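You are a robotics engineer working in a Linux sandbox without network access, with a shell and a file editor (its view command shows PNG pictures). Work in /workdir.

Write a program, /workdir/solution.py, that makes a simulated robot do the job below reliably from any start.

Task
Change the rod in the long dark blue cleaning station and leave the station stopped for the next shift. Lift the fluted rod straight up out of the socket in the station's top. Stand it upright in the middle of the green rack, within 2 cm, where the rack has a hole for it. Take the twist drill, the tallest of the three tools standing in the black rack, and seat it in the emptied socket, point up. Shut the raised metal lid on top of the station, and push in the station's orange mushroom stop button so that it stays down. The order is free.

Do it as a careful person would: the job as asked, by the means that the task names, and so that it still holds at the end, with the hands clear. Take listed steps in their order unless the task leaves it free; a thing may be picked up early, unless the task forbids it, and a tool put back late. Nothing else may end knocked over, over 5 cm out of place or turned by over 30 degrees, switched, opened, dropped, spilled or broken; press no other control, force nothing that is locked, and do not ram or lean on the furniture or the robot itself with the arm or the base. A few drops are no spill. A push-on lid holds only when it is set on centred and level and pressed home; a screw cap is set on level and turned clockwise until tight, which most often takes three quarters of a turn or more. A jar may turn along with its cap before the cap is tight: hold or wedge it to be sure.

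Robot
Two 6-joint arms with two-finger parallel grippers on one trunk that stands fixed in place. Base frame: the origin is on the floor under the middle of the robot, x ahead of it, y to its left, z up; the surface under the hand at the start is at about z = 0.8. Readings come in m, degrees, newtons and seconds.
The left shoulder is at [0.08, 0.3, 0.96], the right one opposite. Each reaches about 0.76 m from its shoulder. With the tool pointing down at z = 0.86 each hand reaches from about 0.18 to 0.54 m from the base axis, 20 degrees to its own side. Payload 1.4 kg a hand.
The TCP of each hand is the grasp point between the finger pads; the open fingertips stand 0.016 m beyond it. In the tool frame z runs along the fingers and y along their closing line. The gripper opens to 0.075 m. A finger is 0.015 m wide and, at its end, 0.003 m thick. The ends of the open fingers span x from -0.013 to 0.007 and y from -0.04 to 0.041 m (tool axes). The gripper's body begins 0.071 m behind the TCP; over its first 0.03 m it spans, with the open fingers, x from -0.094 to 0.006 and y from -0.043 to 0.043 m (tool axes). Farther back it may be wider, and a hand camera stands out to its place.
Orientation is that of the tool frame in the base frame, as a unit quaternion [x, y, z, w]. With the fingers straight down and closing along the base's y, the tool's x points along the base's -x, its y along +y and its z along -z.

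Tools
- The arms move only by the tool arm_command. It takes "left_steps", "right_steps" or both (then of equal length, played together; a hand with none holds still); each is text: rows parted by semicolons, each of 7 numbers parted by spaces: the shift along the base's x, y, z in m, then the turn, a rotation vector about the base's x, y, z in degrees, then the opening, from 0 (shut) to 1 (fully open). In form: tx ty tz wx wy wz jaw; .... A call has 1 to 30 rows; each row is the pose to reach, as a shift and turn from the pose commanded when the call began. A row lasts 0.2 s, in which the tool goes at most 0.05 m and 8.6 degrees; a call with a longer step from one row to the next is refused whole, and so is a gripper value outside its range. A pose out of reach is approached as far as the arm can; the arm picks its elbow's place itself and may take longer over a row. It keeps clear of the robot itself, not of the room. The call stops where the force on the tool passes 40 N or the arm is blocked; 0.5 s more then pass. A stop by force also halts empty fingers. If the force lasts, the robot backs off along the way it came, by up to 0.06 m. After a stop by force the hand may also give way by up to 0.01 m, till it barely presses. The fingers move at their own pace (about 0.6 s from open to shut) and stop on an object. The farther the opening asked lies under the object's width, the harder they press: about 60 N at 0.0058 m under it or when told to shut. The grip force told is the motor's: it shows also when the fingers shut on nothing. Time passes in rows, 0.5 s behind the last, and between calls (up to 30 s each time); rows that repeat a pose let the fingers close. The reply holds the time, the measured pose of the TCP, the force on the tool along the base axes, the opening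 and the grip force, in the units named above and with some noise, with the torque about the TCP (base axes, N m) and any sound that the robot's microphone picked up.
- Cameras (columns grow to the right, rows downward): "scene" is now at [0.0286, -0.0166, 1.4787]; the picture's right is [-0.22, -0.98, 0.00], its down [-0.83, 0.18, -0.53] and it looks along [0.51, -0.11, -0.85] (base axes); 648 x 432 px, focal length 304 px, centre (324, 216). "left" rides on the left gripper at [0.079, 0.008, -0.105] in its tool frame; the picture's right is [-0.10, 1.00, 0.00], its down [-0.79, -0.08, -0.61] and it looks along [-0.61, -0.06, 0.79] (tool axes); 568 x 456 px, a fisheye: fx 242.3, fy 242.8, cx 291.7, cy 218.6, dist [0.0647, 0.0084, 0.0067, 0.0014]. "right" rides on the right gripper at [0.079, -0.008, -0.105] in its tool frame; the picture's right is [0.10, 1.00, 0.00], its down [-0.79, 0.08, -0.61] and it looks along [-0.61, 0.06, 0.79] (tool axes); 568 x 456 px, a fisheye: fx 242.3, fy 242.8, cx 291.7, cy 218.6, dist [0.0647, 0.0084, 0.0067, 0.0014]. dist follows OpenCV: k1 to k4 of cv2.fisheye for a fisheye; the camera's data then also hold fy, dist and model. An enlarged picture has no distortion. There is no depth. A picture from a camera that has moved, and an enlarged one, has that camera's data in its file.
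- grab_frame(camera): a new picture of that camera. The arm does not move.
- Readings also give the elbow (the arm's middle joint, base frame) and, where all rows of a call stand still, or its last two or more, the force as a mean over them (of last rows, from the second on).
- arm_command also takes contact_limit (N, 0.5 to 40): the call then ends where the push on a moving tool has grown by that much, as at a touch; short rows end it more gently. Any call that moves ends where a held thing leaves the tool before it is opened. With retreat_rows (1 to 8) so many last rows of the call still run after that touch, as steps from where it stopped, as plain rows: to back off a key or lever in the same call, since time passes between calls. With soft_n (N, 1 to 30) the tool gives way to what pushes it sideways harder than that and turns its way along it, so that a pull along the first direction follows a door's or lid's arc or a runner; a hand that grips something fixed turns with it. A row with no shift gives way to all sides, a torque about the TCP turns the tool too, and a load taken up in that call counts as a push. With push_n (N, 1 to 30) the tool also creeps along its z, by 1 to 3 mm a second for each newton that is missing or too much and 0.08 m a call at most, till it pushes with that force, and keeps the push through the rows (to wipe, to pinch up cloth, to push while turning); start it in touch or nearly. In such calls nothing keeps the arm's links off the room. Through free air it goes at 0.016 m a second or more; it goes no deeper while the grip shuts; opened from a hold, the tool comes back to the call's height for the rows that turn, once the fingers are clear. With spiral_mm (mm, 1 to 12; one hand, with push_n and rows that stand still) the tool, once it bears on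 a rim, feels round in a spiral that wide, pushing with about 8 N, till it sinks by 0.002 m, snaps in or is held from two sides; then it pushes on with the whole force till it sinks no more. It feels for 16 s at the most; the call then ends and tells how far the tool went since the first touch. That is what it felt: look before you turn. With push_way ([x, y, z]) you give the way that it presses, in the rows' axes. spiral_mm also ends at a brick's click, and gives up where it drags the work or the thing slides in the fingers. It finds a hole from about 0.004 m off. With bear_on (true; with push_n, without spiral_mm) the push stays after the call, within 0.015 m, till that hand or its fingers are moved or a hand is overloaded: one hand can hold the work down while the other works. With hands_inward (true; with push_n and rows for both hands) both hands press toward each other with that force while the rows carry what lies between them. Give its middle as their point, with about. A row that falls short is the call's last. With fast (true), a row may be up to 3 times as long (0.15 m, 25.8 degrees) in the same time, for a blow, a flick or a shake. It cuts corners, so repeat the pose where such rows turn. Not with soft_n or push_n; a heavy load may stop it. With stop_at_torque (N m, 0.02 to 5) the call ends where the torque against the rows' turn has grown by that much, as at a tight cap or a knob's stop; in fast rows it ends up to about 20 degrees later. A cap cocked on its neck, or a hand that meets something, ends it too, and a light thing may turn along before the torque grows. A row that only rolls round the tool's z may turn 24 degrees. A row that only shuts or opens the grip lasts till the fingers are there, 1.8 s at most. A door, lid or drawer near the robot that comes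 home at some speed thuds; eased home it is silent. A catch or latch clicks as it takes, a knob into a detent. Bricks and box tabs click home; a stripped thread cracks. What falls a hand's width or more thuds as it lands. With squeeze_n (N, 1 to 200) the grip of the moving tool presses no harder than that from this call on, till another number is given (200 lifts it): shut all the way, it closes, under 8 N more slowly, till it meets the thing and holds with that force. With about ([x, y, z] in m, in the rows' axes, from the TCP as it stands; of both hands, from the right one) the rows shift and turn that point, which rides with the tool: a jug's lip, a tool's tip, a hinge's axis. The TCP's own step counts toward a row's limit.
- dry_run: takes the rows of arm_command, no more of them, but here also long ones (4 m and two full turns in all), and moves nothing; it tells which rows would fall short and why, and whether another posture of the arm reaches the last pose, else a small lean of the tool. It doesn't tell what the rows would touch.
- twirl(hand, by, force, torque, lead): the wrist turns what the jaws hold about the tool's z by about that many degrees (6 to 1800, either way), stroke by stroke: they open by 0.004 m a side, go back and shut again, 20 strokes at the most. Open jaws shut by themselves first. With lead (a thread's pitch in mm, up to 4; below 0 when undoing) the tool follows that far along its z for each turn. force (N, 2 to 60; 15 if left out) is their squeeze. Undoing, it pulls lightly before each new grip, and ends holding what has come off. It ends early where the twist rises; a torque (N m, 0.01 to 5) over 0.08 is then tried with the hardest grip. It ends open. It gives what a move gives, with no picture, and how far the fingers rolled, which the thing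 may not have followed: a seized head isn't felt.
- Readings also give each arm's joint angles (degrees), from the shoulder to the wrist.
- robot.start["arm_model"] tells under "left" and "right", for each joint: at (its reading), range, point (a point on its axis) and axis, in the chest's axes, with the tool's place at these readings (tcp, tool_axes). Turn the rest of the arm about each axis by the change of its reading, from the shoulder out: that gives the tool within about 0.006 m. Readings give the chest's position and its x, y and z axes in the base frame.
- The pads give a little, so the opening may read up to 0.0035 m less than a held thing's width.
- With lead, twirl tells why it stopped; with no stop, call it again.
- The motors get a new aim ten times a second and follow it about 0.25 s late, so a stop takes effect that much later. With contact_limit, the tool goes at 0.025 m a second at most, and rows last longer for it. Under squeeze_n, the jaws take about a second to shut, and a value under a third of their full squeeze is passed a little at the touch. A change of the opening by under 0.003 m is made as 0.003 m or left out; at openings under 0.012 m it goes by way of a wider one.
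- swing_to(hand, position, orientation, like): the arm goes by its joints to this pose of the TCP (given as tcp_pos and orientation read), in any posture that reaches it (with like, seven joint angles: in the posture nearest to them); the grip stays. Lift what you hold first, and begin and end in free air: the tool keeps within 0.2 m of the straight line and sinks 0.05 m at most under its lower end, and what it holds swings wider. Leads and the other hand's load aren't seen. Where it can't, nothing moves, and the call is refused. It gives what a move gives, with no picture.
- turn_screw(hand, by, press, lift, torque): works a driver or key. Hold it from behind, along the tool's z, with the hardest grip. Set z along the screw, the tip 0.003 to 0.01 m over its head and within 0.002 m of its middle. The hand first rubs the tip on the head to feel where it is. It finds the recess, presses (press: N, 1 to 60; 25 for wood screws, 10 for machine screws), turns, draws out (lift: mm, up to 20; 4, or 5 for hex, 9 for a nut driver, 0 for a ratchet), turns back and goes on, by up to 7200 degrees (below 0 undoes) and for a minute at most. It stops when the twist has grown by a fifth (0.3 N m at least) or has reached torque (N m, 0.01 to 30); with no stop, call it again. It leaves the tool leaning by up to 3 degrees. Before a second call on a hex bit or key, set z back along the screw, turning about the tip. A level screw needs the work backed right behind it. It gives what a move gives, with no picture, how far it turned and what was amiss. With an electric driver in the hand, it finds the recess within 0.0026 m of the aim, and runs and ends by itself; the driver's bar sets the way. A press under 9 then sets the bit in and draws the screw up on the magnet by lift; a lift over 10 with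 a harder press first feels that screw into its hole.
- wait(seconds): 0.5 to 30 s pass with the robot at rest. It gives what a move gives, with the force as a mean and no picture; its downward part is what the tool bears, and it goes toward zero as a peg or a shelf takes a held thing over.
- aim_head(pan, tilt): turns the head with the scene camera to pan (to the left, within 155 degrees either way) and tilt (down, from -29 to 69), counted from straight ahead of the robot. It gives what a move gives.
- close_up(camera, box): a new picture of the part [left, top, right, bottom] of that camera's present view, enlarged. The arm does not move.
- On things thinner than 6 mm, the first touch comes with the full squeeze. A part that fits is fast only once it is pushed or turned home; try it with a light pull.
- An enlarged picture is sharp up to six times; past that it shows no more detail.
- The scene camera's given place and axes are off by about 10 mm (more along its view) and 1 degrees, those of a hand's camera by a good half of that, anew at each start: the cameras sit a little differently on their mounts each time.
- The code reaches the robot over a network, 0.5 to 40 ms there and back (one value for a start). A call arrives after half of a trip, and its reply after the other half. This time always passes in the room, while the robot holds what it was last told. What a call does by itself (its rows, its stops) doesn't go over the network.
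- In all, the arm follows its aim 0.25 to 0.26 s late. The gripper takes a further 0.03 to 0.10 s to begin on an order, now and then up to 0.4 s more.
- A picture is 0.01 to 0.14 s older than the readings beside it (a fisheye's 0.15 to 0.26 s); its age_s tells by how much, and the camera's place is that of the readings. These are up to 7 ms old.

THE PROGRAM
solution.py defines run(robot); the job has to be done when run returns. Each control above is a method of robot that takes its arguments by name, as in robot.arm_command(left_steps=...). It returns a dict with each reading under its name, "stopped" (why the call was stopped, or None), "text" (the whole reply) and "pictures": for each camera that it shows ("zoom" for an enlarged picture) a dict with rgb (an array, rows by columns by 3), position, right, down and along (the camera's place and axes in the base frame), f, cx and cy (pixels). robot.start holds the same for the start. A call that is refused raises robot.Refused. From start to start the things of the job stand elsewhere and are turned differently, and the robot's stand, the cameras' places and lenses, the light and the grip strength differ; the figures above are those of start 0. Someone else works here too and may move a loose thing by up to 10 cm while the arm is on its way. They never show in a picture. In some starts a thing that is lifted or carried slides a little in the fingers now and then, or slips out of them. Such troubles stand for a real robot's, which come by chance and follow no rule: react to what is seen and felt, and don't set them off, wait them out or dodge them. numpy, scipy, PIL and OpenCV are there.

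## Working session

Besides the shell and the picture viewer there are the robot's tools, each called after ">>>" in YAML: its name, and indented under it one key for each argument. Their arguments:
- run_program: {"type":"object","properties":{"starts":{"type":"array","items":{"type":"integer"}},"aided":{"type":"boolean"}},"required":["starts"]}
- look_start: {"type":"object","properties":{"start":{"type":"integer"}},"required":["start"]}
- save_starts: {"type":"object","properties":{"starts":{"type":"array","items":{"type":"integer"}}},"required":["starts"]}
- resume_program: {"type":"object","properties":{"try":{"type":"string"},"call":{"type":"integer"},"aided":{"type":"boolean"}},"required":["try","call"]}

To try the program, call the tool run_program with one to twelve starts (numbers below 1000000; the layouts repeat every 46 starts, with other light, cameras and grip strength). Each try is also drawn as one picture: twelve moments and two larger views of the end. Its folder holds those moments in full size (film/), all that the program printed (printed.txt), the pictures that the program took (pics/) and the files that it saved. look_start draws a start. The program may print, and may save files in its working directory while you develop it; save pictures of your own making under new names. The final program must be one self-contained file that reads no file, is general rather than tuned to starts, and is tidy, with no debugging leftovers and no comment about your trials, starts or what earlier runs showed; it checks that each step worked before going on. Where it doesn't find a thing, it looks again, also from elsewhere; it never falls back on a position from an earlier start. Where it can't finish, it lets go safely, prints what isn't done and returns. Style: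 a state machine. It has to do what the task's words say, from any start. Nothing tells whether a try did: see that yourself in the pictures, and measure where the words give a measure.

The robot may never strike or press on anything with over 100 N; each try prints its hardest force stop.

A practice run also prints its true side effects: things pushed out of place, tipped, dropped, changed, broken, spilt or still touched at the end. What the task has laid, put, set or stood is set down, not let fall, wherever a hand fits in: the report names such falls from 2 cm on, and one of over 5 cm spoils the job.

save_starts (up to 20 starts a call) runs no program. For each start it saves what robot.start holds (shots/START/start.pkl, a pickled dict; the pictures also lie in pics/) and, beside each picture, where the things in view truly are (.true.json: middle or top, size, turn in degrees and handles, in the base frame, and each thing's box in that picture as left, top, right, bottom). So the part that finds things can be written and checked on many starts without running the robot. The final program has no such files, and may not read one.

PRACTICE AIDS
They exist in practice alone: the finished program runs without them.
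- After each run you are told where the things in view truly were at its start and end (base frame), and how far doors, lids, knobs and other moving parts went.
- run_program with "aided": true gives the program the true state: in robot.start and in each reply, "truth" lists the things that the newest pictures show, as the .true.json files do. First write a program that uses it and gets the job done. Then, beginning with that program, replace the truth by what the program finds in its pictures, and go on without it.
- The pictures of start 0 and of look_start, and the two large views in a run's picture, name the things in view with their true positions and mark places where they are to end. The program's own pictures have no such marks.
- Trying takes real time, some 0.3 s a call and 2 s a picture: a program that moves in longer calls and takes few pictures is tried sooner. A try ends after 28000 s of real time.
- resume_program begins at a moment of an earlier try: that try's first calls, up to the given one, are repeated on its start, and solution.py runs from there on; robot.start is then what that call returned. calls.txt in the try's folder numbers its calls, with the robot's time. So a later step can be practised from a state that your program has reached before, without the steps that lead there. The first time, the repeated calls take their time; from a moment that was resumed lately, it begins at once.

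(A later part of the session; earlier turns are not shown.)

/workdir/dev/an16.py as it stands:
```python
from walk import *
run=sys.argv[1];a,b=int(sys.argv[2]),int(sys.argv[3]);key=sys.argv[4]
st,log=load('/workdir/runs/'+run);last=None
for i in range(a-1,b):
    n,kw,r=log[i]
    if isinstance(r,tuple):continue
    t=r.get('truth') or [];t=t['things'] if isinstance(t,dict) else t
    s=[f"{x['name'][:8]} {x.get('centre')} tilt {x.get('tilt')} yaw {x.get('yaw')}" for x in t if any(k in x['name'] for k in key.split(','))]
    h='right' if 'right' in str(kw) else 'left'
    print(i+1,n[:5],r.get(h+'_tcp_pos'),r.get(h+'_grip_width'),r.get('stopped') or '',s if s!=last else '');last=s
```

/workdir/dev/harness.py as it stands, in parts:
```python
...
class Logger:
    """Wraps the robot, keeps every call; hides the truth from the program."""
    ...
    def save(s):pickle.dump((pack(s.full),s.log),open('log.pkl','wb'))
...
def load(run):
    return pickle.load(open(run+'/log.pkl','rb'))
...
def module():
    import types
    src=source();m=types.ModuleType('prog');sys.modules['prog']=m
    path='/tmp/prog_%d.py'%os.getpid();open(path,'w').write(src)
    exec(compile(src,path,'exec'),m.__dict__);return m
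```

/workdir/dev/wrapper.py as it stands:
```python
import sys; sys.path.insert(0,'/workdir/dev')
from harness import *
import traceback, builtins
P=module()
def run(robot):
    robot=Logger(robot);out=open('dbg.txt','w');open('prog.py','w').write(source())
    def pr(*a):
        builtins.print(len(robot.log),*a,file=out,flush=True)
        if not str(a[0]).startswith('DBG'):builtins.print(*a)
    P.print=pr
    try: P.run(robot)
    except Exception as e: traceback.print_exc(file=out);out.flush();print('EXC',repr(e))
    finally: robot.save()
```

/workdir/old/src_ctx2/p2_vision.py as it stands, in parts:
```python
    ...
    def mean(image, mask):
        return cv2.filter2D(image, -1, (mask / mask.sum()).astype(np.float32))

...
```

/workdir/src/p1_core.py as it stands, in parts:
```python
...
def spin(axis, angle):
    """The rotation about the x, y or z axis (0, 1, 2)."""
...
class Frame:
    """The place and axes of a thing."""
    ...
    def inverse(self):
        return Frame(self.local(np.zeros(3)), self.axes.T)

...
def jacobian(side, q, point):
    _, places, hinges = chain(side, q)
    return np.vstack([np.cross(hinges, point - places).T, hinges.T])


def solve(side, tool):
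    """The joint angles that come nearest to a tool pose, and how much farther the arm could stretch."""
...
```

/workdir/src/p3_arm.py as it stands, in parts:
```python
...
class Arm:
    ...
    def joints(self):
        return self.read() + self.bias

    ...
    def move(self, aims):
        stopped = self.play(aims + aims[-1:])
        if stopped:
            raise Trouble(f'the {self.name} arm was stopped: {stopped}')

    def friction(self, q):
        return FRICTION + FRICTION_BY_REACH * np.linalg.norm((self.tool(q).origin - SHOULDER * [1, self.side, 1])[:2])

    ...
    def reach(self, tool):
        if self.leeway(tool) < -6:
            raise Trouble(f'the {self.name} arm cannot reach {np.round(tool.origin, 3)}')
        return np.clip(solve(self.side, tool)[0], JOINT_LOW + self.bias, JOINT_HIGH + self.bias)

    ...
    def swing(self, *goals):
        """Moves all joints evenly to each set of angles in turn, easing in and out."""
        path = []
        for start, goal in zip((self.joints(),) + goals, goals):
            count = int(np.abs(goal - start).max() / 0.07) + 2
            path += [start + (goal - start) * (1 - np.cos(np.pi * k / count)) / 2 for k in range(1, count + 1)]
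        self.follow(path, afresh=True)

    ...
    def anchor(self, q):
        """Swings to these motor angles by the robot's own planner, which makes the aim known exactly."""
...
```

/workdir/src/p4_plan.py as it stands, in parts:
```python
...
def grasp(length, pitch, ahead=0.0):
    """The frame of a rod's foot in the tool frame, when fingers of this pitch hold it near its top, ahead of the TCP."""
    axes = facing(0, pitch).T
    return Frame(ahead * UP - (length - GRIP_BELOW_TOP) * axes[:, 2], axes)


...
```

>>> run_program:
  starts: [2,25,27,3,28,29]
  aided: true

```text
start 2: the program ran to its end; ended at 206 s after 154 calls; force stops 0; side effects: none; picture: runs/023_start2/film.png
truly, at the start (base frame, m): fluted ball-nose rod middle [0.742, 0.061, 0.906], turned 0.0 degrees; finished rod rack middle [0.308, 0.12, 0.817], turned 165.0 degrees; carbide drill middle [0.408, -0.119, 0.852], turned 141.0 degrees; station rod socket top [0.742, 0.061, 0.856], turned 0.0 degrees; demagnetiser lid middle [0.764, 0.01, 0.946], turned to 105.0 degrees (shut 0.0, open 105.0); station emergency stop middle [0.696, -0.337, 0.899], slid to 0.0 (shut 0.0, open 0.006); thick end mill middle [0.493, 0.348, 0.81], turned -90.0 degrees; red rod tray middle [0.493, 0.36, 0.808], turned 0.0 degrees; green rod tray middle [0.493, 0.22, 0.808], turned 0.0 degrees; grey rod tray middle [0.535, -0.32, 0.808], turned 0.0 degrees; carbide rod blank middle [0.535, -0.358, 0.809], turned -90.0 degrees; short end mill middle [0.281, 0.167, 0.844], turned 165.0 degrees; short end mill middle [0.446, -0.119, 0.844], turned -125.0 degrees; incoming rod rack middle [0.408, -0.1, 0.817], turned 0.0 degrees; short end mill middle [0.37, -0.081, 0.844],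 turned 47.0 degrees
truly, at the end (base frame, m): fluted ball-nose rod middle [0.308, 0.12, 0.858], turned -77.0 degrees; finished rod rack middle [0.308, 0.12, 0.817], turned 165.0 degrees; carbide drill middle [0.408, -0.119, 0.852], turned 141.0 degrees; station rod socket top [0.742, 0.061, 0.856], turned 0.0 degrees; demagnetiser lid middle [0.764, -0.073, 0.874], turned to -0.0 degrees (shut 0.0, open 105.0); station emergency stop middle [0.696, -0.337, 0.893], slid to 0.006 (shut 0.0, open 0.006); short end mill middle [0.281, 0.167, 0.844], turned 165.0 degrees; short end mill middle [0.37, -0.081, 0.844], turned 47.0 degrees; green rod tray middle [0.493, 0.22, 0.808], turned 0.0 degrees; incoming rod rack middle [0.408, -0.1, 0.817], turned 0.0 degrees; short end mill middle [0.446, -0.119, 0.844], turned -125.0 degrees; thick end mill middle [0.493, 0.348, 0.81], turned -90.0 degrees; red rod tray middle [0.493, 0.36, 0.808], turned 0.0 degrees
truly, parts that move: demagnetiser lid turns from 0 (shut) to 105 (open) degrees: 105 at the start, -0 to 105 on the way, -0 at the end; station emergency stop slides from 0 (shut) to 6 (open) mm: 0 at the start, 0 to 6 on the way, 6 at the end; station power selector turns from 0 (shut) to 60 (open) degrees: 60 at the start, 60 to 60 on the way, 60 at the end; gauge lifting lever slides from 0 (shut) to 22 (open) mm: -0 at the start, -0 to -0 on the way, -0 at the end; blow button slides from 0 (shut) to 4 (open) mm: -0 at the start, -0 to -0 on the way, -0 at the end; stop button slides from 0 (shut) to 4 (open) mm: -0 at the start, -0 to -0 on the way, -0 at the end; demag button slides from 0 (shut) to 4 (open) mm: -0 at the start, -0 to -0 on the way, -0 at the end; reset button slides from 0 (shut) to 4 (open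) mm: -0 at the start, -0 to -0 on the way, -0 at the end
set_piece: the green rack was lost from view
take_piece: the green rack was lost from view
take_piece: the green rack was lost from view
take_piece: the green rack was lost from view

start 25: the program ran to its end; ended at 151 s after 110 calls; force stops 1, the hardest at 40 N; side effects: none; picture: runs/023_start25/film.png
truly, at the start (base frame, m): fluted ball-nose rod middle [0.792, 0.311, 0.906], turned 0.0 degrees; finished rod rack middle [0.461, 0.315, 0.817], turned 18.0 degrees; carbide drill middle [0.433, 0.131, 0.852], turned 141.0 degrees; station rod socket top [0.792, 0.311, 0.856], turned 0.0 degrees; demagnetiser lid middle [0.814, 0.26, 0.946], turned to 105.0 degrees (shut 0.0, open 105.0); station emergency stop middle [0.746, -0.087, 0.899], slid to 0.0 (shut 0.0, open 0.006); short end mill middle [0.509, 0.291, 0.844], turned 18.0 degrees; short end mill middle [0.395, 0.169, 0.844], turned 47.0 degrees; incoming rod rack middle [0.433, 0.15, 0.817], turned 0.0 degrees; short end mill middle [0.471, 0.131, 0.844], turned -125.0 degrees; green rod tray middle [0.518, 0.47, 0.808], turned 0.0 degrees; carbide rod blank middle [0.585, -0.108, 0.809], turned -90.0 degrees; grey rod tray middle [0.585, -0.07, 0.808], turned 0.0 degrees; thick end mill middle [0.518, 0.598, 0.81], turned -90.0 degrees; red rod tray middle [0.518, 0.61, 0.808], turned 0.0 degrees; tube cap middle [0.55, -0.615, 0.901], turned 0.0 degrees
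truly, at the end (base frame, m): fluted ball-nose rod middle [0.46, 0.315, 0.858], turned 1.0 degrees; finished rod rack middle [0.461, 0.315, 0.817], turned 18.0 degrees; carbide drill middle [0.433, 0.131, 0.852], turned 141.0 degrees; station rod socket top [0.792, 0.311, 0.856], turned 0.0 degrees; demagnetiser lid middle [0.814, 0.177, 0.874], turned to -0.0 degrees (shut 0.0, open 105.0); station emergency stop middle [0.746, -0.087, 0.893], slid to 0.006 (shut 0.0, open 0.006); short end mill middle [0.509, 0.291, 0.844], turned 18.0 degrees; short end mill middle [0.395, 0.169, 0.844], turned 47.0 degrees; short end mill middle [0.471, 0.131, 0.844], turned -125.0 degrees; incoming rod rack middle [0.433, 0.15, 0.817], turned 0.0 degrees; green rod tray middle [0.518, 0.47, 0.808], turned 0.0 degrees; thick end mill middle [0.518, 0.598, 0.81], turned -90.0 degrees; red rod tray middle [0.518, 0.61, 0.808], turned 0.0 degrees; grey rod tray middle [0.585, -0.07, 0.808], turned 0.0 degrees
truly, parts that move: demagnetiser lid turns from 0 (shut) to 105 (open) degrees: 105 at the start, -0 to 105 on the way, -0 at the end; station emergency stop slides from 0 (shut) to 6 (open) mm: 0 at the start, 0 to 6 on the way, 6 at the end; gauge lifting lever slides from 0 (shut) to 22 (open) mm: -0 at the start, -0 to -0 on the way, -0 at the end; station power selector turns from 0 (shut) to 60 (open) degrees: 60 at the start, 60 to 60 on the way, 60 at the end; blow button slides from 0 (shut) to 4 (open) mm: -0 at the start, -0 to -0 on the way, -0 at the end; stop button slides from 0 (shut) to 4 (open) mm: -0 at the start, -0 to -0 on the way, -0 at the end; demag button slides from 0 (shut) to 4 (open) mm: -0 at the start, -0 to -0 on the way, -0 at the end; reset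 button slides from 0 (shut) to 4 (open) mm: -0 at the start, -0 to -0 on the way, -0 at the end
set_piece: nothing stands in the green rack

start 27: the program ran to its end; ended at 137 s after 94 calls; force stops 1, the hardest at 40 N; side effects: none; picture: runs/023_start27/film.png
truly, at the start (base frame, m): fluted ball-nose rod middle [0.742, 0.061, 0.906], turned 0.0 degrees; finished rod rack middle [0.29, 0.073, 0.817], turned -78.0 degrees; carbide drill middle [0.259, -0.119, 0.852], turned 141.0 degrees; station rod socket top [0.742, 0.061, 0.856], turned 0.0 degrees; demagnetiser lid middle [0.764, 0.01, 0.946], turned to 105.0 degrees (shut 0.0, open 105.0); station emergency stop middle [0.696, -0.337, 0.899], slid to 0.0 (shut 0.0, open 0.006); thick end mill middle [0.344, 0.348, 0.81], turned -90.0 degrees; red rod tray middle [0.344, 0.36, 0.808], turned 0.0 degrees; green rod tray middle [0.344, 0.22, 0.808], turned 0.0 degrees; grey rod tray middle [0.535, -0.32, 0.808], turned 0.0 degrees; carbide rod blank middle [0.535, -0.358, 0.809], turned -90.0 degrees; short end mill middle [0.297, -0.119, 0.844], turned -125.0 degrees; incoming rod rack middle [0.259, -0.1, 0.817], turned 0.0 degrees; short end mill middle [0.221, -0.081, 0.844], turned 47.0 degrees; short end mill middle [0.261, 0.028, 0.844], turned -78.0 degrees
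truly, at the end (base frame, m): fluted ball-nose rod middle [0.742, 0.06, 0.906], turned -5.0 degrees; finished rod rack middle [0.29, 0.073, 0.817], turned -78.0 degrees; carbide drill middle [0.259, -0.119, 0.852], turned 141.0 degrees; station rod socket top [0.742, 0.061, 0.856], turned 0.0 degrees; demagnetiser lid middle [0.764, -0.073, 0.874], turned to -0.0 degrees (shut 0.0, open 105.0); station emergency stop middle [0.696, -0.337, 0.893], slid to 0.006 (shut 0.0, open 0.006); steel setting block middle [1.018, 0.032, 0.811], turned 0.0 degrees; station power selector middle [0.862, -0.35, 0.895], turned to 60.0 degrees (shut 0.0, open 60.0)
truly, parts that move: demagnetiser lid turns from 0 (shut) to 105 (open) degrees: 105 at the start, -0 to 105 on the way, -0 at the end; station emergency stop slides from 0 (shut) to 6 (open) mm: 0 at the start, 0 to 6 on the way, 6 at the end; station power selector turns from 0 (shut) to 60 (open) degrees: 60 at the start, 60 to 60 on the way, 60 at the end; gauge lifting lever slides from 0 (shut) to 22 (open) mm: -0 at the start, -0 to -0 on the way, -0 at the end; blow button slides from 0 (shut) to 4 (open) mm: -0 at the start, -0 to -0 on the way, -0 at the end; stop button slides from 0 (shut) to 4 (open) mm: -0 at the start, -0 to -0 on the way, -0 at the end; demag button slides from 0 (shut) to 4 (open) mm: -0 at the start, -0 to -0 on the way, -0 at the end; reset button slides from 0 (shut) to 4 (open) mm: -0 at the start, -0 to -0 on the way, -0 at the end
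take_piece: the left arm was stopped: stopped in row 4 (left hand): the held thing left the tool; the commanded pose is now the measured one

start 3: the program ran to its end; ended at 151 s after 112 calls; force stops 0; side effects: none; picture: runs/023_start3/film.png
truly, at the start (base frame, m): fluted ball-nose rod middle [0.742, 0.061, 0.906], turned 0.0 degrees; finished rod rack middle [0.291, 0.109, 0.817], turned 98.0 degrees; carbide drill middle [0.358, -0.119, 0.852], turned 141.0 degrees; station rod socket top [0.742, 0.061, 0.856], turned 0.0 degrees; demagnetiser lid middle [0.764, 0.01, 0.946], turned to 105.0 degrees (shut 0.0, open 105.0); station emergency stop middle [0.696, -0.337, 0.899], slid to 0.0 (shut 0.0, open 0.006); thick end mill middle [0.443, 0.348, 0.81], turned -90.0 degrees; red rod tray middle [0.443, 0.36, 0.808], turned 0.0 degrees; green rod tray middle [0.443, 0.22, 0.808], turned 0.0 degrees; grey rod tray middle [0.535, -0.32, 0.808], turned 0.0 degrees; carbide rod blank middle [0.535, -0.358, 0.809], turned -90.0 degrees; short end mill middle [0.323, 0.152, 0.844], turned 98.0 degrees; short end mill middle [0.396, -0.119, 0.844], turned -125.0 degrees; incoming rod rack middle [0.358, -0.1, 0.817], turned 0.0 degrees; short end mill middle [0.32, -0.081, 0.844], turned 47.0 degrees
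truly, at the end (base frame, m): fluted ball-nose rod middle [0.291, 0.109, 0.858], turned -58.0 degrees; finished rod rack middle [0.291, 0.109, 0.817], turned 98.0 degrees; carbide drill middle [0.358, -0.119, 0.852], turned 141.0 degrees; station rod socket top [0.742, 0.061, 0.856], turned 0.0 degrees; demagnetiser lid middle [0.764, -0.073, 0.874], turned to -0.0 degrees (shut 0.0, open 105.0); station emergency stop middle [0.696, -0.337, 0.893], slid to 0.006 (shut 0.0, open 0.006); short end mill middle [0.323, 0.152, 0.844], turned 98.0 degrees; short end mill middle [0.32, -0.081, 0.844], turned 47.0 degrees; green rod tray middle [0.443, 0.22, 0.808], turned 0.0 degrees; incoming rod rack middle [0.358, -0.1, 0.817], turned 0.0 degrees; short end mill middle [0.396, -0.119, 0.844], turned -125.0 degrees; thick end mill middle [0.443, 0.348, 0.81], turned -90.0 degrees; red rod tray middle [0.443, 0.36, 0.808], turned 0.0 degrees
truly, parts that move: demagnetiser lid turns from 0 (shut) to 105 (open) degrees: 105 at the start, -0 to 105 on the way, -0 at the end; station emergency stop slides from 0 (shut) to 6 (open) mm: 0 at the start, 0 to 6 on the way, 6 at the end; station power selector turns from 0 (shut) to 60 (open) degrees: 60 at the start, 60 to 60 on the way, 60 at the end; gauge lifting lever slides from 0 (shut) to 22 (open) mm: -0 at the start, -0 to -0 on the way, -0 at the end; blow button slides from 0 (shut) to 4 (open) mm: -0 at the start, -0 to -0 on the way, -0 at the end; stop button slides from 0 (shut) to 4 (open) mm: -0 at the start, -0 to -0 on the way, -0 at the end; demag button slides from 0 (shut) to 4 (open) mm: -0 at the start, -0 to -0 on the way, -0 at the end; reset button slides from 0 (shut) to 4 (open) mm: -0 at the start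, -0 to -0 on the way, -0 at the end
set_piece: nothing stands in the green rack

start 28: the program ran to its end; ended at 213 s after 175 calls; force stops 0; side effects: none; picture: runs/023_start28/film.png
truly, at the start (base frame, m): fluted ball-nose rod middle [0.742, 0.461, 0.906], turned 0.0 degrees; finished rod rack middle [0.303, 0.499, 0.817], turned 22.0 degrees; carbide drill middle [0.406, 0.281, 0.852], turned 141.0 degrees; station rod socket top [0.742, 0.461, 0.856], turned 0.0 degrees; demagnetiser lid middle [0.764, 0.41, 0.946], turned to 105.0 degrees (shut 0.0, open 105.0); station emergency stop middle [0.696, 0.063, 0.899], slid to 0.0 (shut 0.0, open 0.006); tube cap middle [0.5, -0.465, 0.901], turned 0.0 degrees; packing tube middle [0.5, -0.465, 0.85], turned 0.0 degrees; short end mill middle [0.353, 0.478, 0.844], turned 22.0 degrees; tube cap middle [0.55, -0.465, 0.901], turned 0.0 degrees; packing tube middle [0.55, -0.465, 0.85], turned 0.0 degrees; tube stand middle [0.55, -0.465, 0.82], turned 0.0 degrees; tube cap middle [0.6, -0.465, 0.901], turned 0.0 degrees; packing tube middle [0.6, -0.465, 0.85], turned 0.0 degrees; gauge lifting lever middle [0.675, -0.36, 0.876], slid to -0.0 (shut 0.0, open 0.022); green rod tray middle [0.491, 0.62, 0.808], turned 0.0 degrees
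truly, at the end (base frame, m): fluted ball-nose rod middle [0.303, 0.499, 0.858], turned 53.0 degrees; finished rod rack middle [0.303, 0.499, 0.817], turned 22.0 degrees; carbide drill middle [0.742, 0.461, 0.901], turned 120.0 degrees; station rod socket top [0.742, 0.461, 0.856], turned 0.0 degrees; demagnetiser lid middle [0.764, 0.327, 0.874], turned to -0.0 degrees (shut 0.0, open 105.0); station emergency stop middle [0.696, 0.063, 0.893], slid to 0.006 (shut 0.0, open 0.006); short end mill middle [0.353, 0.478, 0.844], turned 22.0 degrees; short end mill middle [0.368, 0.319, 0.844], turned 47.0 degrees; green rod tray middle [0.491, 0.62, 0.808], turned 0.0 degrees
truly, parts that move: demagnetiser lid turns from 0 (shut) to 105 (open) degrees: 105 at the start, -0 to 105 on the way, -0 at the end; station emergency stop slides from 0 (shut) to 6 (open) mm: 0 at the start, 0 to 6 on the way, 6 at the end; gauge lifting lever slides from 0 (shut) to 22 (open) mm: -0 at the start, -0 to -0 on the way, -0 at the end; blow button slides from 0 (shut) to 4 (open) mm: -0 at the start, -0 to -0 on the way, -0 at the end; station power selector turns from 0 (shut) to 60 (open) degrees: 60 at the start, 60 to 60 on the way, 60 at the end; stop button slides from 0 (shut) to 4 (open) mm: -0 at the start, -0 to -0 on the way, -0 at the end; reset button slides from 0 (shut) to 4 (open) mm: -0 at the start, -0 to -0 on the way, -0 at the end; demag button slides from 0 (shut) to 4 (open) mm: -0 at the start, -0 to -0 on the way, -0 at the end

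start 29: the program ran to its end; ended at 274 s after 206 calls; force stops 0; side effects: none; picture: runs/023_start29/film.png
truly, at the start (base frame, m): fluted ball-nose rod middle [0.792, 0.311, 0.906], turned 0.0 degrees; finished rod rack middle [0.285, 0.329, 0.817], turned 85.0 degrees; carbide drill middle [0.336, 0.131, 0.852], turned 141.0 degrees; station rod socket top [0.792, 0.311, 0.856], turned 0.0 degrees; demagnetiser lid middle [0.814, 0.26, 0.946], turned to 105.0 degrees (shut 0.0, open 105.0); station emergency stop middle [0.746, -0.087, 0.899], slid to 0.0 (shut 0.0, open 0.006); short end mill middle [0.326, 0.364, 0.844], turned 85.0 degrees; short end mill middle [0.298, 0.169, 0.844], turned 47.0 degrees; short end mill middle [0.374, 0.131, 0.844], turned -125.0 degrees; incoming rod rack middle [0.336, 0.15, 0.817], turned 0.0 degrees; green rod tray middle [0.421, 0.47, 0.808], turned 0.0 degrees; carbide rod blank middle [0.585, -0.108, 0.809], turned -90.0 degrees; thick end mill middle [0.421, 0.598, 0.81], turned -90.0 degrees; grey rod tray middle [0.585, -0.07, 0.808], turned 0.0 degrees; red rod tray middle [0.421, 0.61, 0.808], turned 0.0 degrees; tube cap middle [0.55, -0.615, 0.901], turned 0.0 degrees
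truly, at the end (base frame, m): fluted ball-nose rod middle [0.285, 0.329, 0.858], turned 62.0 degrees; finished rod rack middle [0.285, 0.329, 0.817], turned 85.0 degrees; carbide drill middle [0.792, 0.311, 0.901], turned 105.0 degrees; station rod socket top [0.792, 0.311, 0.856], turned 0.0 degrees; demagnetiser lid middle [0.814, 0.177, 0.874], turned to -0.0 degrees (shut 0.0, open 105.0); station emergency stop middle [0.746, -0.087, 0.893], slid to 0.006 (shut 0.0, open 0.006); short end mill middle [0.326, 0.364, 0.844], turned 85.0 degrees; thick end mill middle [0.421, 0.598, 0.81], turned -90.0 degrees; red rod tray middle [0.421, 0.61, 0.808], turned 0.0 degrees; green rod tray middle [0.421, 0.47, 0.808], turned 0.0 degrees
truly, parts that move: demagnetiser lid turns from 0 (shut) to 105 (open) degrees: 105 at the start, -0 to 105 on the way, -0 at the end; station emergency stop slides from 0 (shut) to 6 (open) mm: 0 at the start, 0 to 6 on the way, 6 at the end; gauge lifting lever slides from 0 (shut) to 22 (open) mm: -0 at the start, -0 to -0 on the way, -0 at the end; blow button slides from 0 (shut) to 4 (open) mm: -0 at the start, -0 to -0 on the way, -0 at the end; station power selector turns from 0 (shut) to 60 (open) degrees: 60 at the start, 60 to 60 on the way, 60 at the end; stop button slides from 0 (shut) to 4 (open) mm: -0 at the start, -0 to -0 on the way, -0 at the end; demag button slides from 0 (shut) to 4 (open) mm: -0 at the start, -0 to -0 on the way, -0 at the end; reset button slides from 0 (shut) to 4 (open) mm: -0 at the start, -0 to -0 on the way, -0 at the end
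press_button: the stop button did not stay down
```

```bash
cd /workdir; for s in 2 25 3 27; do echo "== $s"; sed -n '/state choose_rod/,$p' runs/023_start$s/dbg.txt | grep -v "^ \|Traceback" | grep -vE "DBG (ring|foot|seat|lift|plan)" | sed 's/DBG //' | cut -c1-100 | head -42 | awk '!/holes/ || ++h>6' ; done; grep -n "stopped" runs/023_start25/calls.txt | head -3
```

```text
== 2
61 state choose_rod
61 state take_piece
67 pick [-0.7  1.3  4.1] [ 0.6 -0.4]
69 pick [-1.4 -1.7  3.1] [ 0.9 -0. ]
71 pick [0.2 0.2 1.8] [ 0.5 -0. ]
73 held 0.0082 [85.5 -0.3 26.9] [-0.951  0.001 -0.308]
77 state set_piece
80 tools green rack {2: 0.043}
81 put 9.8 -47
85 slid [ 1.1 -1.  -0.2]
88 slid [-0.1 -0.4  0.6]
88 seek [ 0.5 -1.6] 9.7 [-0.8  0.1]
90 seek [ 0.2 -2.1] 4.8 [-0.2  0.4]
92 seek [0.  2.2] 3.8 [-0.1 -0.2]
94 seek [0.6 1.6] 7.1 [-0.3 -0.5]
96 holes [13  9  5 10 10 15 16 16 16] [ 1.8 -0.1  1. ]
96 seek [-0.7 -1.3] 3.5 [0.2 0.4]
98 holes [16 11  5 12 12 13 16 16 15] [-0.3  0.2 -0.1]
98 seek [ 1.1 -0.8] 6.7 [-0.3 -0.2]
100 holes [15 10  5 12 12 15 16 16 16] [ 0.3 -0.2 -0.2]
100 seek [-1.1 -0.7] 5.1 [0.3 0.3]
102 holes [16 10  5 10  7 15 16 16 16] [-0.3 -0.2 -0.2]
102 down [-0.2  1.2  0.1]
104 holes [16 10  5 12  7 16 16 16 15] [-0.5 -0.5 -0.2]
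104 down [ 0.8  2.4 -0.1]
106 holes [15 11  5 12  9 15 16 16 16] [-0.2 -0.5 -0. ]
106 down [ 2.1  2.8 -0.4]
109 holes [15 10  5 12 13 15 16 16 15] [0.9 1.6 0.6]
110 slid [-0.2  0.   0.1]
110 seek [ 0.4 -0.1] 7.6 [-0.1 -0.1]
112 holes [16 10  5 11  7 16 16 15 15] [-0.4 -0.7 -0.3]
112 down [ 1.1  2.1 -0.1]
114 holes [16 11  5 12  9 15 16 16 16] [-0.4 -0.9 -0.3]
114 down [ 1.6  2.3 -0.2]
116 holes [16 10  5 12  8 15 16 16 16] [-0.2 -0.  -0. ]
116 down [ 3.7  2.3 -0.2]
== 25
62 state choose_rod
62 state take_piece
68 pick [-0.5  1.4  5.4] [ 0.3 -0.1]
70 pick [ 0.9 -5.   4.3] [0.2 0.2]
72 pick [-0.   2.2  0.4] [ 0.6 -0. ]
74 pick [-1.4  1.5  1.5] [0.4 0.1]
76 pick [-0.8  1.  -0.5] [ 0.4 -0. ]
78 held 0.0086 [84.7 -0.9 20.3] [-0.974  0.    -0.228]
82 state set_piece
85 tools green rack {6: 0.049}
86 put 6.2 0
90 slid [ 0.1  0.4 -0.1]
93 slid [-0.3 -0.1  0. ]
93 seek [ 0.8 -1.3] 7.2 [0.  0.1]
95 seek [0.3 0.6] 4.5 [0.3 0. ]
97 down [-0.4  0.6 -2.3]
99 down [-0.4  0.6 -5.9]
104 pushed [ -1.8  -0.2 -27.6]
109 holes [ 9 14 11 14  8 15 12 14 16] [-0.6 -1.6 -0.2]
109 stands [0.0228 0.    ] [np.float64(-5.4)]
110 set_piece: nothing stands in the green rack
== 3
61 state choose_rod
61 state take_piece
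68 pick [ 4.2  2.2 15.6] [-0.7 -0.2]
70 pick [-0.  -4.4  1.5] [ 1.1 -0.1]
72 pick [-0.6  0.2  3.6] [0.9 0.2]
74 pick [ 0.5 -0.8 -1.5] [0.9 0.1]
76 held 0.0082 [82.   0.7 24.8] [-0.948 -0.002 -0.317]
80 state set_piece
83 tools green rack {8: 0.047}
84 put 9.9 -35
88 slid [ 1.4  1.7 -0. ]
91 slid [-0.5  0.4  0.2]
91 seek [-1.2  0.3] 10.9 [ 0.6 -0.9]
93 seek [ 1.4 -0.8] 5.0 [ 1.  -0.4]
95 seek [-0.9  1.6] 3.6 [ 0.9 -0.1]
97 seek [ 0.3 -0.3] 6.0 [ 0.3 -0.1]
99 holes [14 16 16  3  8 15 15 12  6] [ 0.1  0.2 -1. ]
99 down [ 0.  -0.2 -2.1]
101 holes [13 16 16  3  8 14 15 11  5] [-0.4 -0.2  0.5]
101 down [-0.2 -0.2 -4. ]
106 pushed [ -0.8  -1.  -26.2]
111 holes [15 15 12  3  7 11 15 10  4] [-0.7 -0.7  0.2]
111 stands [0.0274 0.1142] [np.float64(-1.8), np.float64(2.7)]
112 set_piece: nothing stands in the green rack
== 27
77 state choose_rod
77 state take_piece
83 pick [-0.1  0.8  9.6] [ 0.2 -0.1]
85 pick [ 2.4 -6.6  7. ] [-0.1  0.1]
87 pick [-2.9  3.2 -5.6] [ 1.6 -0.1]
89 pick [-0.3 -0.  -0.4] [ 0.7 -0. ]
91 held 0.0083 [84.3 -0.1 22.6] [-0.963  0.    -0.27 ]
94 take_piece: the left arm was stopped: stopped in row 4 (left hand): the held thing left the tool;
```

```bash
cd /workdir/dev; cat > stops.py <<'E'
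from harness import *
import re
for run in sum([sorted(glob.glob('/workdir/runs/'+p)) for p in sys.argv[1:]],[]):
    st,log=load(run);states=[(int(l.split()[0]),l.split()[-1]) for l in open(run+'/dbg.txt') if ' state ' in l]
    for i,(n,kw,r) in enumerate(log):
        s=[b for a,b in states if a<=i][-1]
        if isinstance(r,tuple):print(os.path.basename(run),i+1,s,r);continue
        heard=[l for l in r['text'].splitlines() if l.startswith('heard') and 'click' not in l]
        if r.get('stopped') or heard:
            h='right' if 'right' in str(kw) else 'left'
            print(os.path.basename(run),i+1,s,str(r.get('stopped'))[:110],heard,r.get(h+'_tcp_pos'),r.get(h+'_ft_force'),r.get(h+'_grip_width'))
E
python3 stops.py '023*'; for s in 25 27 29; do sed -n '/state press_button/,/state inspect/p' ../runs/023_start$s/dbg.txt | grep -E "cap|force|:"; done; python3 an16.py 023_start27 89 94 fluted | cut -c1-200; python3 - <<'E'
from harness import *
st,log=load('/workdir/runs/023_start2')
for i in range(86,117):
    n,kw,r=log[i]
    if n=='arm_command':print(i+1,len(kw['left_steps'].split(';')),r['left_joint angles'],r['left_tcp_pos'])
E
```

```text
023_start25 37 press_button stopped in row 2 (right hand): the force on the tool passed its limit at 40 N (the readings are from after the [] [0.7338, -0.086, 0.9358] [0.8, 0.0, 0.3] 0.0
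023_start27 36 press_button stopped in row 4 (right hand): the force on the tool passed its limit at 40 N (the readings are from after the [] [0.6955, -0.3372, 0.924] [1.7, -0.3, 1.7] 0.0
023_start27 94 take_piece stopped in row 4 (left hand): the held thing left the tool; the commanded pose is now the measured one [] [0.7491, 0.0628, 0.9851] [-0.7, -1.9, 0.4] 0.0
023_start29 36 press_button stopped in row 4 (right hand): the arm was blocked (hand on something outside); the commanded pose is now the  [] [0.7428, -0.0917, 0.9191] [1.4, -0.2, 0.8] 0.0
023_start29 50 press_button stopped in row 4 (right hand): the arm was blocked (hand on something outside); the commanded pose is now the  [] [0.7433, -0.0912, 0.9131] [0.8, 0.3, 0.7] 0.0
33 DBG cap before 0.03400000000000006 25
37 DBG force 8 ['heard: click'] [0.0046 0.     0.0337]
40 DBG cap after None
33 DBG cap before 0.030600000000000047 40
36 DBG force 6 ['heard: click'] [ 0.006  -0.0016  0.032 ]
39 DBG cap after 0.02460000000000003
33 DBG cap before 0.035200000000000065 20
36 DBG force 6 [] [0.0049 0.0006 0.0402]
39 DBG cap after None
40 press_button: the stop button did not stay down
46 DBG cap before 0.035200000000000065 20
50 DBG force 8 ['heard: click'] [0.0051 0.0008 0.0342]
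53 DBG cap after None
89 close None None  ['fluted b [0.742, 0.061, 0.906] tilt 0 yaw 0.0']
90 arm_c [0.7481, 0.0644, 0.9497] 0.0083  
91 close None None  
92 arm_c [0.7482, 0.0642, 0.9502] 0.0083  ['fluted b [0.743, 0.061, 0.906] tilt 0 yaw 0.0']
93 arm_c [0.7479, 0.0638, 0.96] 0.0083  ['fluted b [0.742, 0.061, 0.914] tilt 0 yaw 0.0']
94 arm_c [0.7491, 0.0628, 0.9851] 0.0 stopped in row 4 (left hand): the held thing left the tool; the commanded pose is now the measured one ['fluted b [0.742, 0.06, 0.906] tilt 0 yaw -5.0']
89 7 [10.6, -7.9, 0.0, 143.5, 9.3, 21.8, -58.8] [0.3072, 0.1108, 0.9359]
91 7 [10.6, -7.7, 0.0, 143.5, 8.2, 22.2, -58.5] [0.3101, 0.1108, 0.9349]
93 7 [10.7, -8.0, 0.0, 143.3, 8.9, 22.2, -58.7] [0.3093, 0.1106, 0.9371]
95 7 [10.7, -8.0, 0.0, 143.8, 8.8, 22.3, -58.4] [0.3074, 0.1111, 0.9345]
97 7 [10.9, -8.2, 0.0, 143.4, 8.8, 22.1, -58.4] [0.3084, 0.1097, 0.9377]
99 7 [10.7, -7.9, 0.0, 143.1, 9.5, 22.4, -58.7] [0.3086, 0.1112, 0.9358]
101 3 [10.6, -6.2, 0.0, 143.0, 9.0, 22.2, -58.4] [0.3098, 0.1109, 0.9304]
103 3 [10.5, -5.6, 0.0, 142.9, 8.5, 21.7, -58.3] [0.3106, 0.1104, 0.93]
105 3 [10.6, -5.3, 0.0, 142.9, 7.9, 21.3, -58.1] [0.3109, 0.1091, 0.9296]
107 7 [10.8, -7.9, 0.0, 143.1, 9.5, 22.4, -58.8] [0.3088, 0.1108, 0.9362]
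108 7 [10.7, -7.9, 0.0, 142.7, 9.8, 22.1, -58.9] [0.3099, 0.1101, 0.9386]
111 3 [10.7, -5.4, 0.0, 142.3, 9.7, 21.7, -59.3] [0.3106, 0.1098, 0.9302]
113 3 [10.8, -5.2, 0.0, 142.4, 8.8, 21.7, -58.2] [0.311, 0.1087, 0.9298]
115 3 [10.7, -4.4, 0.0, 142.1, 8.6, 20.7, -58.3] [0.3115, 0.1079, 0.9296]
117 7 [10.8, -8.0, 0.0, 142.8, 9.5, 22.1, -58.7] [0.3097, 0.1099, 0.9391]
```

```bash
cd /workdir/dev; for d in ../runs/019* ../runs/023*; do echo -n "$(basename $d) "; grep -E "cap before|force" $d/dbg.txt | sed 's/DBG //;s/cap before [0-9.]* /pitch /' | tr '\n' ' ' | cut -c1-150; echo; done; python3 stops.py '019*' | cut -c1-150; python3 - <<'E'
from harness import *
for run,a,b in(('023_start29',33,37),('023_start29',46,50),('023_start27',33,37)):
  st,log=load('/workdir/runs/'+run)
  for i in range(a,b):
    n,kw,r=log[i]
    if n=='arm_command':print(i+1,[round(float(v),3) for v in kw['right_steps'].split(';')[-1].split()[:6]],r['right_joint angles'],r['right_tcp_pos'],r['right_ft_force'],[l for l in r['text'].splitlines() if 'stopped' in l or 'heard' in l or 'row' in l])
E
```

```text
019_start1 33 pitch 40 36 force 6 ['heard: click'] [0.0014 0.0006 0.0255] 

019_start12 33 pitch 35 36 force 6 ['heard: click'] [ 0.0015 -0.0011  0.0243] 

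019_start2 33 pitch 40 36 force 6 ['heard: click'] [0.0036 0.0009 0.0285] 

019_start25 33 pitch 25 36 force 6 ['heard: click'] [0.0004 0.0014 0.0249] 

019_start27 33 pitch 40 36 force 6 ['heard: click'] [ 0.0008 -0.0001  0.0272] 

019_start5 33 pitch 35 36 force 6 ['heard: click'] [ 0.0022 -0.0014  0.0248] 

023_start2 33 pitch 40 37 force 8 ['heard: click'] [0.0012 0.0001 0.0238] 

023_start25 33 pitch 25 37 force 8 ['heard: click'] [0.0046 0.     0.0337] 

023_start27 33 pitch 40 36 force 6 ['heard: click'] [ 0.006  -0.0016  0.032 ] 

023_start28 33 pitch 35 36 force 6 ['heard: click'] [ 0.0017 -0.0003  0.0247] 

023_start29 33 pitch 20 36 force 6 [] [0.0049 0.0006 0.0402] 46 pitch 20 50 force 8 ['heard: click'] [0.0051 0.0008 0.0342] 

023_start3 33 pitch 40 36 force 6 ['heard: click'] [ 0.0004 -0.0014  0.0255] 

019_start2 36 press_button stopped in row 4 (right hand): the force on the tool passed its limit at 40 N (the readings are from after the [] [0.6955, 
34 [-0.003, 0.004, -0.032, 0.01, 0.561, 0.034] [16.5, 61.5, 0.0, 53.1, -4.3, 88.5, 1.9] [0.7388, -0.0924, 0.9143] [-0.5, -0.8, 2.7] []
35 [-0.02, -0.006, -0.052, -2.465, 8.179, -0.001] [16.6, 61.6, 0.0, 53.7, -5.4, 89.0, 2.3] [0.7392, -0.0926, 0.912] [-0.1, -0.4, 4.7] []
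36 [-0.012, -0.004, -0.025, -1.235, 4.099, 0.005] [16.6, 61.6, 0.0, 53.4, -6.7, 89.2, 2.5] [0.7428, -0.0917, 0.9191] [1.4, -0.2, 0.8] ['stopped in row 4 (right hand): the arm was blocked (hand on something outside); the commanded pose is now the measured one']
37 [0.0, 0.0, 0.0, 0.0, 0.0, 0.0] [16.6, 61.6, 0.0, 53.4, -6.0, 89.2, 2.5] [0.7417, -0.0922, 0.9166] [-0.2, -0.2, 0.2] []
47 [-0.003, -0.002, -0.038, -0.145, 0.849, -0.463] [16.6, 61.8, 0.0, 52.9, -4.7, 88.5, 2.2] [0.74, -0.0915, 0.9143] [0.0, 0.0, 1.5] []
48 [-0.019, -0.006, -0.053, -2.45, 8.212, 0.004] [16.7, 62.0, 0.0, 52.8, -4.7, 89.0, 2.4] [0.7396, -0.0915, 0.9111] [-13.8, -4.5, 6.8] []
49 [-0.012, -0.003, -0.025, -1.22, 4.097, 0.006] [16.6, 62.2, 0.0, 52.7, -4.5, 89.0, 2.5] [0.74, -0.0922, 0.91] [-12.0, -3.6, 8.5] []
50 [-0.013, -0.004, -0.024, -1.219, 4.093, 0.006] [16.6, 62.6, 0.0, 52.1, -5.5, 89.1, 2.6] [0.7433, -0.0912, 0.9131] [0.8, 0.3, 0.7] ['heard: click', 'stopped in row 4 (right hand): the arm was blocked (hand on something outside); the commanded pose is now the measured one']
34 [-0.001, 0.001, -0.029, 0.002, 0.223, -0.348] [-3.6, 48.9, 0.0, 60.9, 17.4, 89.1, 1.0] [0.6934, -0.3366, 0.9261] [0.9, -0.2, 4.0] []
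35 [-0.02, 0.001, -0.037, 0.402, 6.843, -0.002] [-3.5, 48.9, 0.0, 61.4, 16.9, 89.5, 1.2] [0.6932, -0.3364, 0.9243] [7.4, -1.0, 8.4] []
36 [-0.011, 0.001, -0.017, 0.207, 3.422, 0.004] [-3.5, 49.0, 0.0, 61.9, 15.6, 89.6, 1.2] [0.6955, -0.3372, 0.924] [1.7, -0.3, 1.7] ['heard: click', 'stopped in row 4 (right hand): the force on the tool passed its limit at 40 N (the readings are from after the stop); the commanded pose is now the measured one']
37 [0.0, 0.0, 0.0, 0.0, 0.0, 0.0] [-3.5, 49.0, 0.0, 61.9, 15.9, 89.6, 1.2] [0.6947, -0.3372, 0.923] [-0.6, 0.5, -0.4] []
```

```bash
cd /workdir/dev; python3 stops.py '017*' '018*' '016*' '015*' 2>&1 | cut -c1-220; python3 - <<'E'
from harness import *
st,log=load('/workdir/runs/017_start1')
k=[i for i,(n,kw,r) in enumerate(log) if not isinstance(r,tuple) and r.get('stopped') and 'left the tool' in r['stopped']][0]
os.system(f'python3 an16.py 017_start1 {k-9} {k+1} fluted,drill | cut -c1-220')
st,log=load('/workdir/runs/023_start27')
for i in (89,91,92,93):print(log[i][1]['left_steps'][-70:],'\n',[l for l in log[i][2]['text'].splitlines() if l.startswith(('left_f','left_w','left_j','clock','stopped','heard'))])
E
```

```text
Traceback (most recent call last):
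  File "/workdir/dev/stops.py", line 4, in <module>
    st,log=load(run);states=[(int(l.split()[0]),l.split()[-1]) for l in open(run+'/dbg.txt') if ' state ' in l]
                              ~~~^^^^^^^^^^^^^^
ValueError: invalid literal for int() with base 10: 'state'
68 close None None  ['fluted b [0.742, 0.061, 0.906] tilt 0 yaw 0.0', 'carbide  [0.366, -0.119, 0.852] tilt 0 yaw 141.0']
69 arm_c [0.7528, 0.0646, 0.9431] 0.0299  
70 close None None  
71 arm_c [0.7527, 0.0645, 0.9417] 0.0299  
72 close None None  
73 arm_c [0.7527, 0.0636, 0.9385] 0.0299  
74 close None None  
75 arm_c [0.7527, 0.0632, 0.9385] 0.0087  ['fluted b [0.742, 0.06, 0.906] tilt 1 yaw 0.0', 'carbide  [0.366, -0.119, 0.852] tilt 0 yaw 141.0']
76 close None None  
77 arm_c [0.7524, 0.0631, 0.9472] 0.0085  ['fluted b [0.742, 0.06, 0.914] tilt 1 yaw 0.0', 'carbide  [0.366, -0.119, 0.852] tilt 0 yaw 141.0']
78 arm_c [0.7451, 0.0672, 1.0152] 0.0 stopped in row 5 (left hand): the held thing left the tool; the commanded pose is now the measured one ['fluted b [0.71, 0.107, 0.879] tilt 90 yaw 26.0', 'carbide  [0.366, -0.119, 0.
000000; 0.000000 0.000000 0.000000 0.000000 0.000000 0.000000 0.000000 
 ['clock: 132.3', 'left_ft_force: [-5.2, 1.9, -0.1]', 'left_wrist_torque: [-0.04, 0.06, 0.07]', 'left_finger_force: 54.1', 'left_joint angles: [18.4, 63.6, 0.0, 44.7, -2.7, 87.9, -0.1]']
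000; 0.003081 -0.001024 0.013854 -0.665769 -1.994795 0.001562 0.000000 
 ['clock: 133.6', 'left_ft_force: [-4.4, 2.1, -0.8]', 'left_wrist_torque: [0.01, 0.01, 0.07]', 'left_finger_force: 54.0', 'left_joint angles: [18.4, 63.6, 0.0, 44.7, -2.7, 87.9, -0.1]']
00; -0.000816 0.000272 0.037296 -0.645673 -1.935806 -0.000000 0.000000 
 ['clock: 134.9', 'left_ft_force: [0.5, -0.1, -3.9]', 'left_wrist_torque: [-0.05, -0.05, 0.01]', 'left_finger_force: 53.8', 'left_joint angles: [18.5, 63.3, 0.0, 43.2, -0.9, 87.9, -0.1]']
00000; -0.000709 0.000236 0.011464 0.013449 0.040314 0.000003 0.000000 
 ['clock: 136.6', 'left_ft_force: [-0.7, -1.9, 0.4]', 'left_wrist_torque: [0.02, 0.03, 0.02]', 'left_finger_force: 41.8', 'left_joint angles: [18.5, 62.2, 0.0, 41.3, 0.2, 87.9, -0.1]', 'stopped in row 4 (left hand): the held thing left the tool; the commanded pose is now the measured one']
```

```bash
cd /workdir; cat > solution.py <<'E'
import sys; sys.path.insert(0,'/workdir/dev')
from harness import *
import traceback, builtins
from scipy.optimize import lsq_linear
P=module()
def run(robot):
    robot=Logger(robot);out=open('dbg.txt','w')
    def pr(*a): builtins.print(*a,file=out,flush=True)
    P.print=pr
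    try: exp(robot,pr)
    except Exception as e: traceback.print_exc(file=out);out.flush();print('EXC',repr(e))
    finally: robot.save()
def exp(robot,pr):
    rig=P.Rig(robot);arm=P.Arm(rig,'left');R=np.radians
    arm.swing(arm.joints() + R([0, -12, -10, 5, 0, 0]))
    arm.anchor(R([40, -20, 100, -15, 0, 0]))
    held=P.grasp(0.1,20);rng=np.random.default_rng(0)
    W=np.array([1,1,1,.03,.03])[:,None];eff=np.diag([.02,.02,.02,.015,.015,.03])
    for name,foot,head in (('near',[0.308,0.12,0.93],-83),('rack2',[0.36,0.25,0.95],35),('mid',[0.46,0.3,0.95],0),('stretch',[0.735,0.2,0.99],-8)):
        tool=P.Frame(foot,P.spin(2,R(head)))*held.inverse()
        q=arm.reach(tool);pr(name,np.degrees(q).round(1))
        arm.swing(q+R([-3,-3,3,-3,-3,-3]));arm.swing(q)
        Jm=P.jacobian(1,q,np.array(foot));fr=arm.friction(q);A=Jm[:5]*W
        for variant in 'ABCD':
            way=np.array([1,1,-1,1,1,1.]) if variant=='A' else np.array([1,1,1,-1,1,1.])
            if variant=='A':dip=np.eye(6)[1]/-Jm[2,1]
            else:
                dip=way*lsq_linear(np.vstack([A,eff])*way,np.r_[0,0,-1,np.zeros(8)],bounds=(0,np.inf),method='bvls').x
            back=-way*R([.6,0,.7,.7,.7,.7])*(0.5 if variant=='D' else 1);back=back+dip*(Jm[2]@back)
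            base=q+way*fr;res=[];res2=[];slack=2*fr*way
            for k in range(7):
                d=np.r_[rng.uniform(-.002,.002,3),0,0]
                dq=np.linalg.solve(A.T@A+eff**2,A.T@d);aim=base+dq
                L=0.02 if variant=='C' else 0.01;above=aim-L*dip
                path=[above-slack*np.eye(6)[1],above+back-slack,above+back-slack,above]+[aim-L*dip*p for p in ((.75,.5,.25,0) if variant=='C' else (.5,0))]
                arm.move(path)
                f=(arm.tool()*held).origin;res.append(f-(arm.tool(q+dq)*held).origin)
                arm.move([aim+dip*.003,aim+dip*.006])
                m=(arm.tool()*held).origin-f;v=Jm[:3]@dip
                res2.append(np.r_[m[:2]-v[:2]*m[2]/v[2],m[2]+.006])
            res,res2=1000*np.array(res),1000*np.array(res2)
            pr(' ',variant,'mean',res[1:].mean(0).round(1),'sd',res[1:].std(0).round(2),'| down mean',res2.mean(0).round(1),'sd',res2.std(0).round(2),np.degrees(dip*.01).round(1))
E
```

```text
(no output)
```

>>> run_program:
  starts: [2]
  aided: true

```text
start 2: the program ran to its end; ended at 387 s after 235 calls; force stops 0; side effects: none; picture: runs/024_start2/film.png
truly, at the start (base frame, m): fluted ball-nose rod middle [0.742, 0.061, 0.906], turned 0.0 degrees; finished rod rack middle [0.308, 0.12, 0.817], turned 165.0 degrees; carbide drill middle [0.408, -0.119, 0.852], turned 141.0 degrees; station rod socket top [0.742, 0.061, 0.856], turned 0.0 degrees; demagnetiser lid middle [0.764, 0.01, 0.946], turned to 105.0 degrees (shut 0.0, open 105.0); station emergency stop middle [0.696, -0.337, 0.899], slid to 0.0 (shut 0.0, open 0.006); thick end mill middle [0.493, 0.348, 0.81], turned -90.0 degrees; red rod tray middle [0.493, 0.36, 0.808], turned 0.0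 degrees; green rod tray middle [0.493, 0.22, 0.808], turned 0.0 degrees; grey rod tray middle [0.535, -0.32, 0.808], turned 0.0 degrees; carbide rod blank middle [0.535, -0.358, 0.809], turned -90.0 degrees; short end mill middle [0.281, 0.167, 0.844], turned 165.0 degrees; short end mill middle [0.446, -0.119, 0.844], turned -125.0 degrees; incoming rod rack middle [0.408, -0.1, 0.817], turned 0.0 degrees; short end mill middle [0.37, -0.081, 0.844], turned 47.0 degrees
truly, at the end (base frame, m): fluted ball-nose rod middle [0.742, 0.061, 0.906], turned 0.0 degrees; finished rod rack middle [0.308, 0.12, 0.817], turned 165.0 degrees; carbide drill middle [0.408, -0.119, 0.852], turned 141.0 degrees; station rod socket top [0.742, 0.061, 0.856], turned 0.0 degrees; demagnetiser lid middle [0.764, 0.01, 0.946], turned to 105.0 degrees (shut 0.0, open 105.0); station emergency stop middle [0.696, -0.337, 0.899], slid to 0.0 (shut 0.0, open 0.006); grey rod tray middle [0.535, -0.32, 0.808], turned 0.0 degrees; carbide rod blank middle [0.535, -0.358, 0.809], turned -90.0 degrees; short end mill middle [0.446, -0.119, 0.844], turned -125.0 degrees; incoming rod rack middle [0.408, -0.1, 0.817], turned 0.0 degrees; short end mill middle [0.37, -0.081, 0.844], turned 47.0 degrees; green rod tray middle [0.493, 0.22, 0.808], turned 0.0 degrees; thick end mill middle [0.493, 0.348, 0.81], turned -90.0 degrees; red rod tray middle [0.493, 0.36, 0.808], turned 0.0 degrees; steel setting block middle [1.018, 0.032, 0.811], turned 0.0 degrees
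truly, parts that move: demagnetiser lid turns from 0 (shut) to 105 (open) degrees: 105 at the start, 105 to 105 on the way, 105 at the end; station emergency stop slides from 0 (shut) to 6 (open) mm: 0 at the start, 0 to 0 on the way, 0 at the end
```

```bash
cd /workdir; cat $(ls -d runs/* | tail -1)/dbg.txt
```

```text
near [ -9.7 -17.9 130.1  29.4  64.1  48.7]
  A mean [-0.9  1.  -1. ] sd [0.89 0.56 0.61] | down mean [ 0.1 -0.2  0.9] sd [0.62 0.3  0.44] [0.  2.2 0.  0.  0.  0. ]
  B mean [ 1.   0.9 -1.2] sd [0.82 0.46 0.45] | down mean [-0.2 -0.  -0.4] sd [0.8  0.43 1.14] [ 0.   1.   1.3 -1.4  0.1  0.4]
  C mean [ 1.4  0.1 -1.2] sd [0.63 0.65 0.93] | down mean [ 0.1  0.1 -0.5] sd [0.68 0.4  1.45] [ 0.   1.   1.3 -1.4  0.1  0.4]
  D mean [ 1.2  0.1 -1.8] sd [0.72 0.42 1.21] | down mean [-0.   0.2  0.3] sd [0.78 0.36 1.48] [ 0.   1.   1.3 -1.4  0.1  0.4]
rack2 [-35.4 -21.2 128.5  30.1 -62.3 -43.9]
  A mean [-1.3  1.3 -1.6] sd [0.64 0.22 0.44] | down mean [-0.3 -0.2  0.3] sd [0.3  0.66 0.5 ] [0.  2.3 0.  0.  0.  0. ]
  B mean [ 0.3  0.3 -1.6] sd [0.42 0.49 0.64] | down mean [-0.2  0.3  0.2] sd [0.38 0.24 0.82] [ 0.2  0.8  1.4 -1.5  0.4  0. ]
  C mean [-0.2  0.8 -1.4] sd [0.47 0.26 0.57] | down mean [-0.1  0.3  0. ] sd [0.64 0.34 0.9 ] [ 0.2  0.8  1.4 -1.5  0.4  0. ]
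  D mean [ 0.4  1.  -1.7] sd [0.48 0.25 0.46] | down mean [-0.2 -0.1 -0.3] sd [0.71 0.46 0.95] [ 0.2  0.8  1.4 -1.5  0.4  0. ]
mid [  0.  -17.1 132.5  -5.4  -0.    0. ]
  A mean [-2.2  1.  -4.3] sd [0.54 0.31 0.46] | down mean [ 0.1 -0.1  0.7] sd [0.28 0.35 0.62] [0.  1.5 0.  0.  0.  0. ]
  B mean [ 0.1  0.9 -3.3] sd [0.44 0.52 0.23] | down mean [ 0.  -0.1  0.3] sd [0.41 0.42 0.68] [ 0.   1.   1.  -1.2  0.   0. ]
  C mean [-0.4  1.  -2.9] sd [0.54 0.56 0.58] | down mean [ 0.2  0.1 -0.2] sd [0.62 0.29 0.66] [ 0.   1.   1.  -1.2  0.   0. ]
  D mean [ 0.1  1.  -3.3] sd [0.23 0.44 0.5 ] | down mean [-0.1 -0.1  0.1] sd [0.31 0.35 0.9 ] [ 0.   1.   1.  -1.2  0.   0. ]
stretch [-8.5 54.8 28.2 27.  -0.5 -0.2]
  A mean [-1.1  0.7 -4.4] sd [0.38 0.25 2.26] | down mean [ 0.4  0.3 -0.8] sd [1.02 0.67 3.07] [0.  0.9 0.  0.  0.  0. ]
  B mean [  0.5   0.5 -10.3] sd [1.48 0.63 3.82] | down mean [-0.1  0.5 -6.3] sd [0.9  0.42 6.14] [ 0.   0.6  0.4 -0.2  0.   0. ]
  C mean [  1.    0.8 -10.4] sd [0.96 0.45 2.33] | down mean [-0.3  0.3 -1.5] sd [1.34 0.37 3.51] [ 0.   0.6  0.4 -0.2  0.   0. ]
  D mean [ 2.   0.7 -8.7] sd [0.76 0.56 3.3 ] | down mean [-0.9  0.3 -2.9] sd [0.17 0.28 3.92] [ 0.   0.6  0.4 -0.2  0.   0. ]
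```

```bash
cd /workdir/dev; cp wrapper.py ../solution.py; sed -n '/117 \|118 /,$p' ../runs/023_start2/dbg.txt | grep -v "^ \|Traceback" | sed 's/DBG //' | grep -E "seek|down|holes|:|plan|pushed" | tail -32 | cut -c1-100
```

```text
(no output)
```

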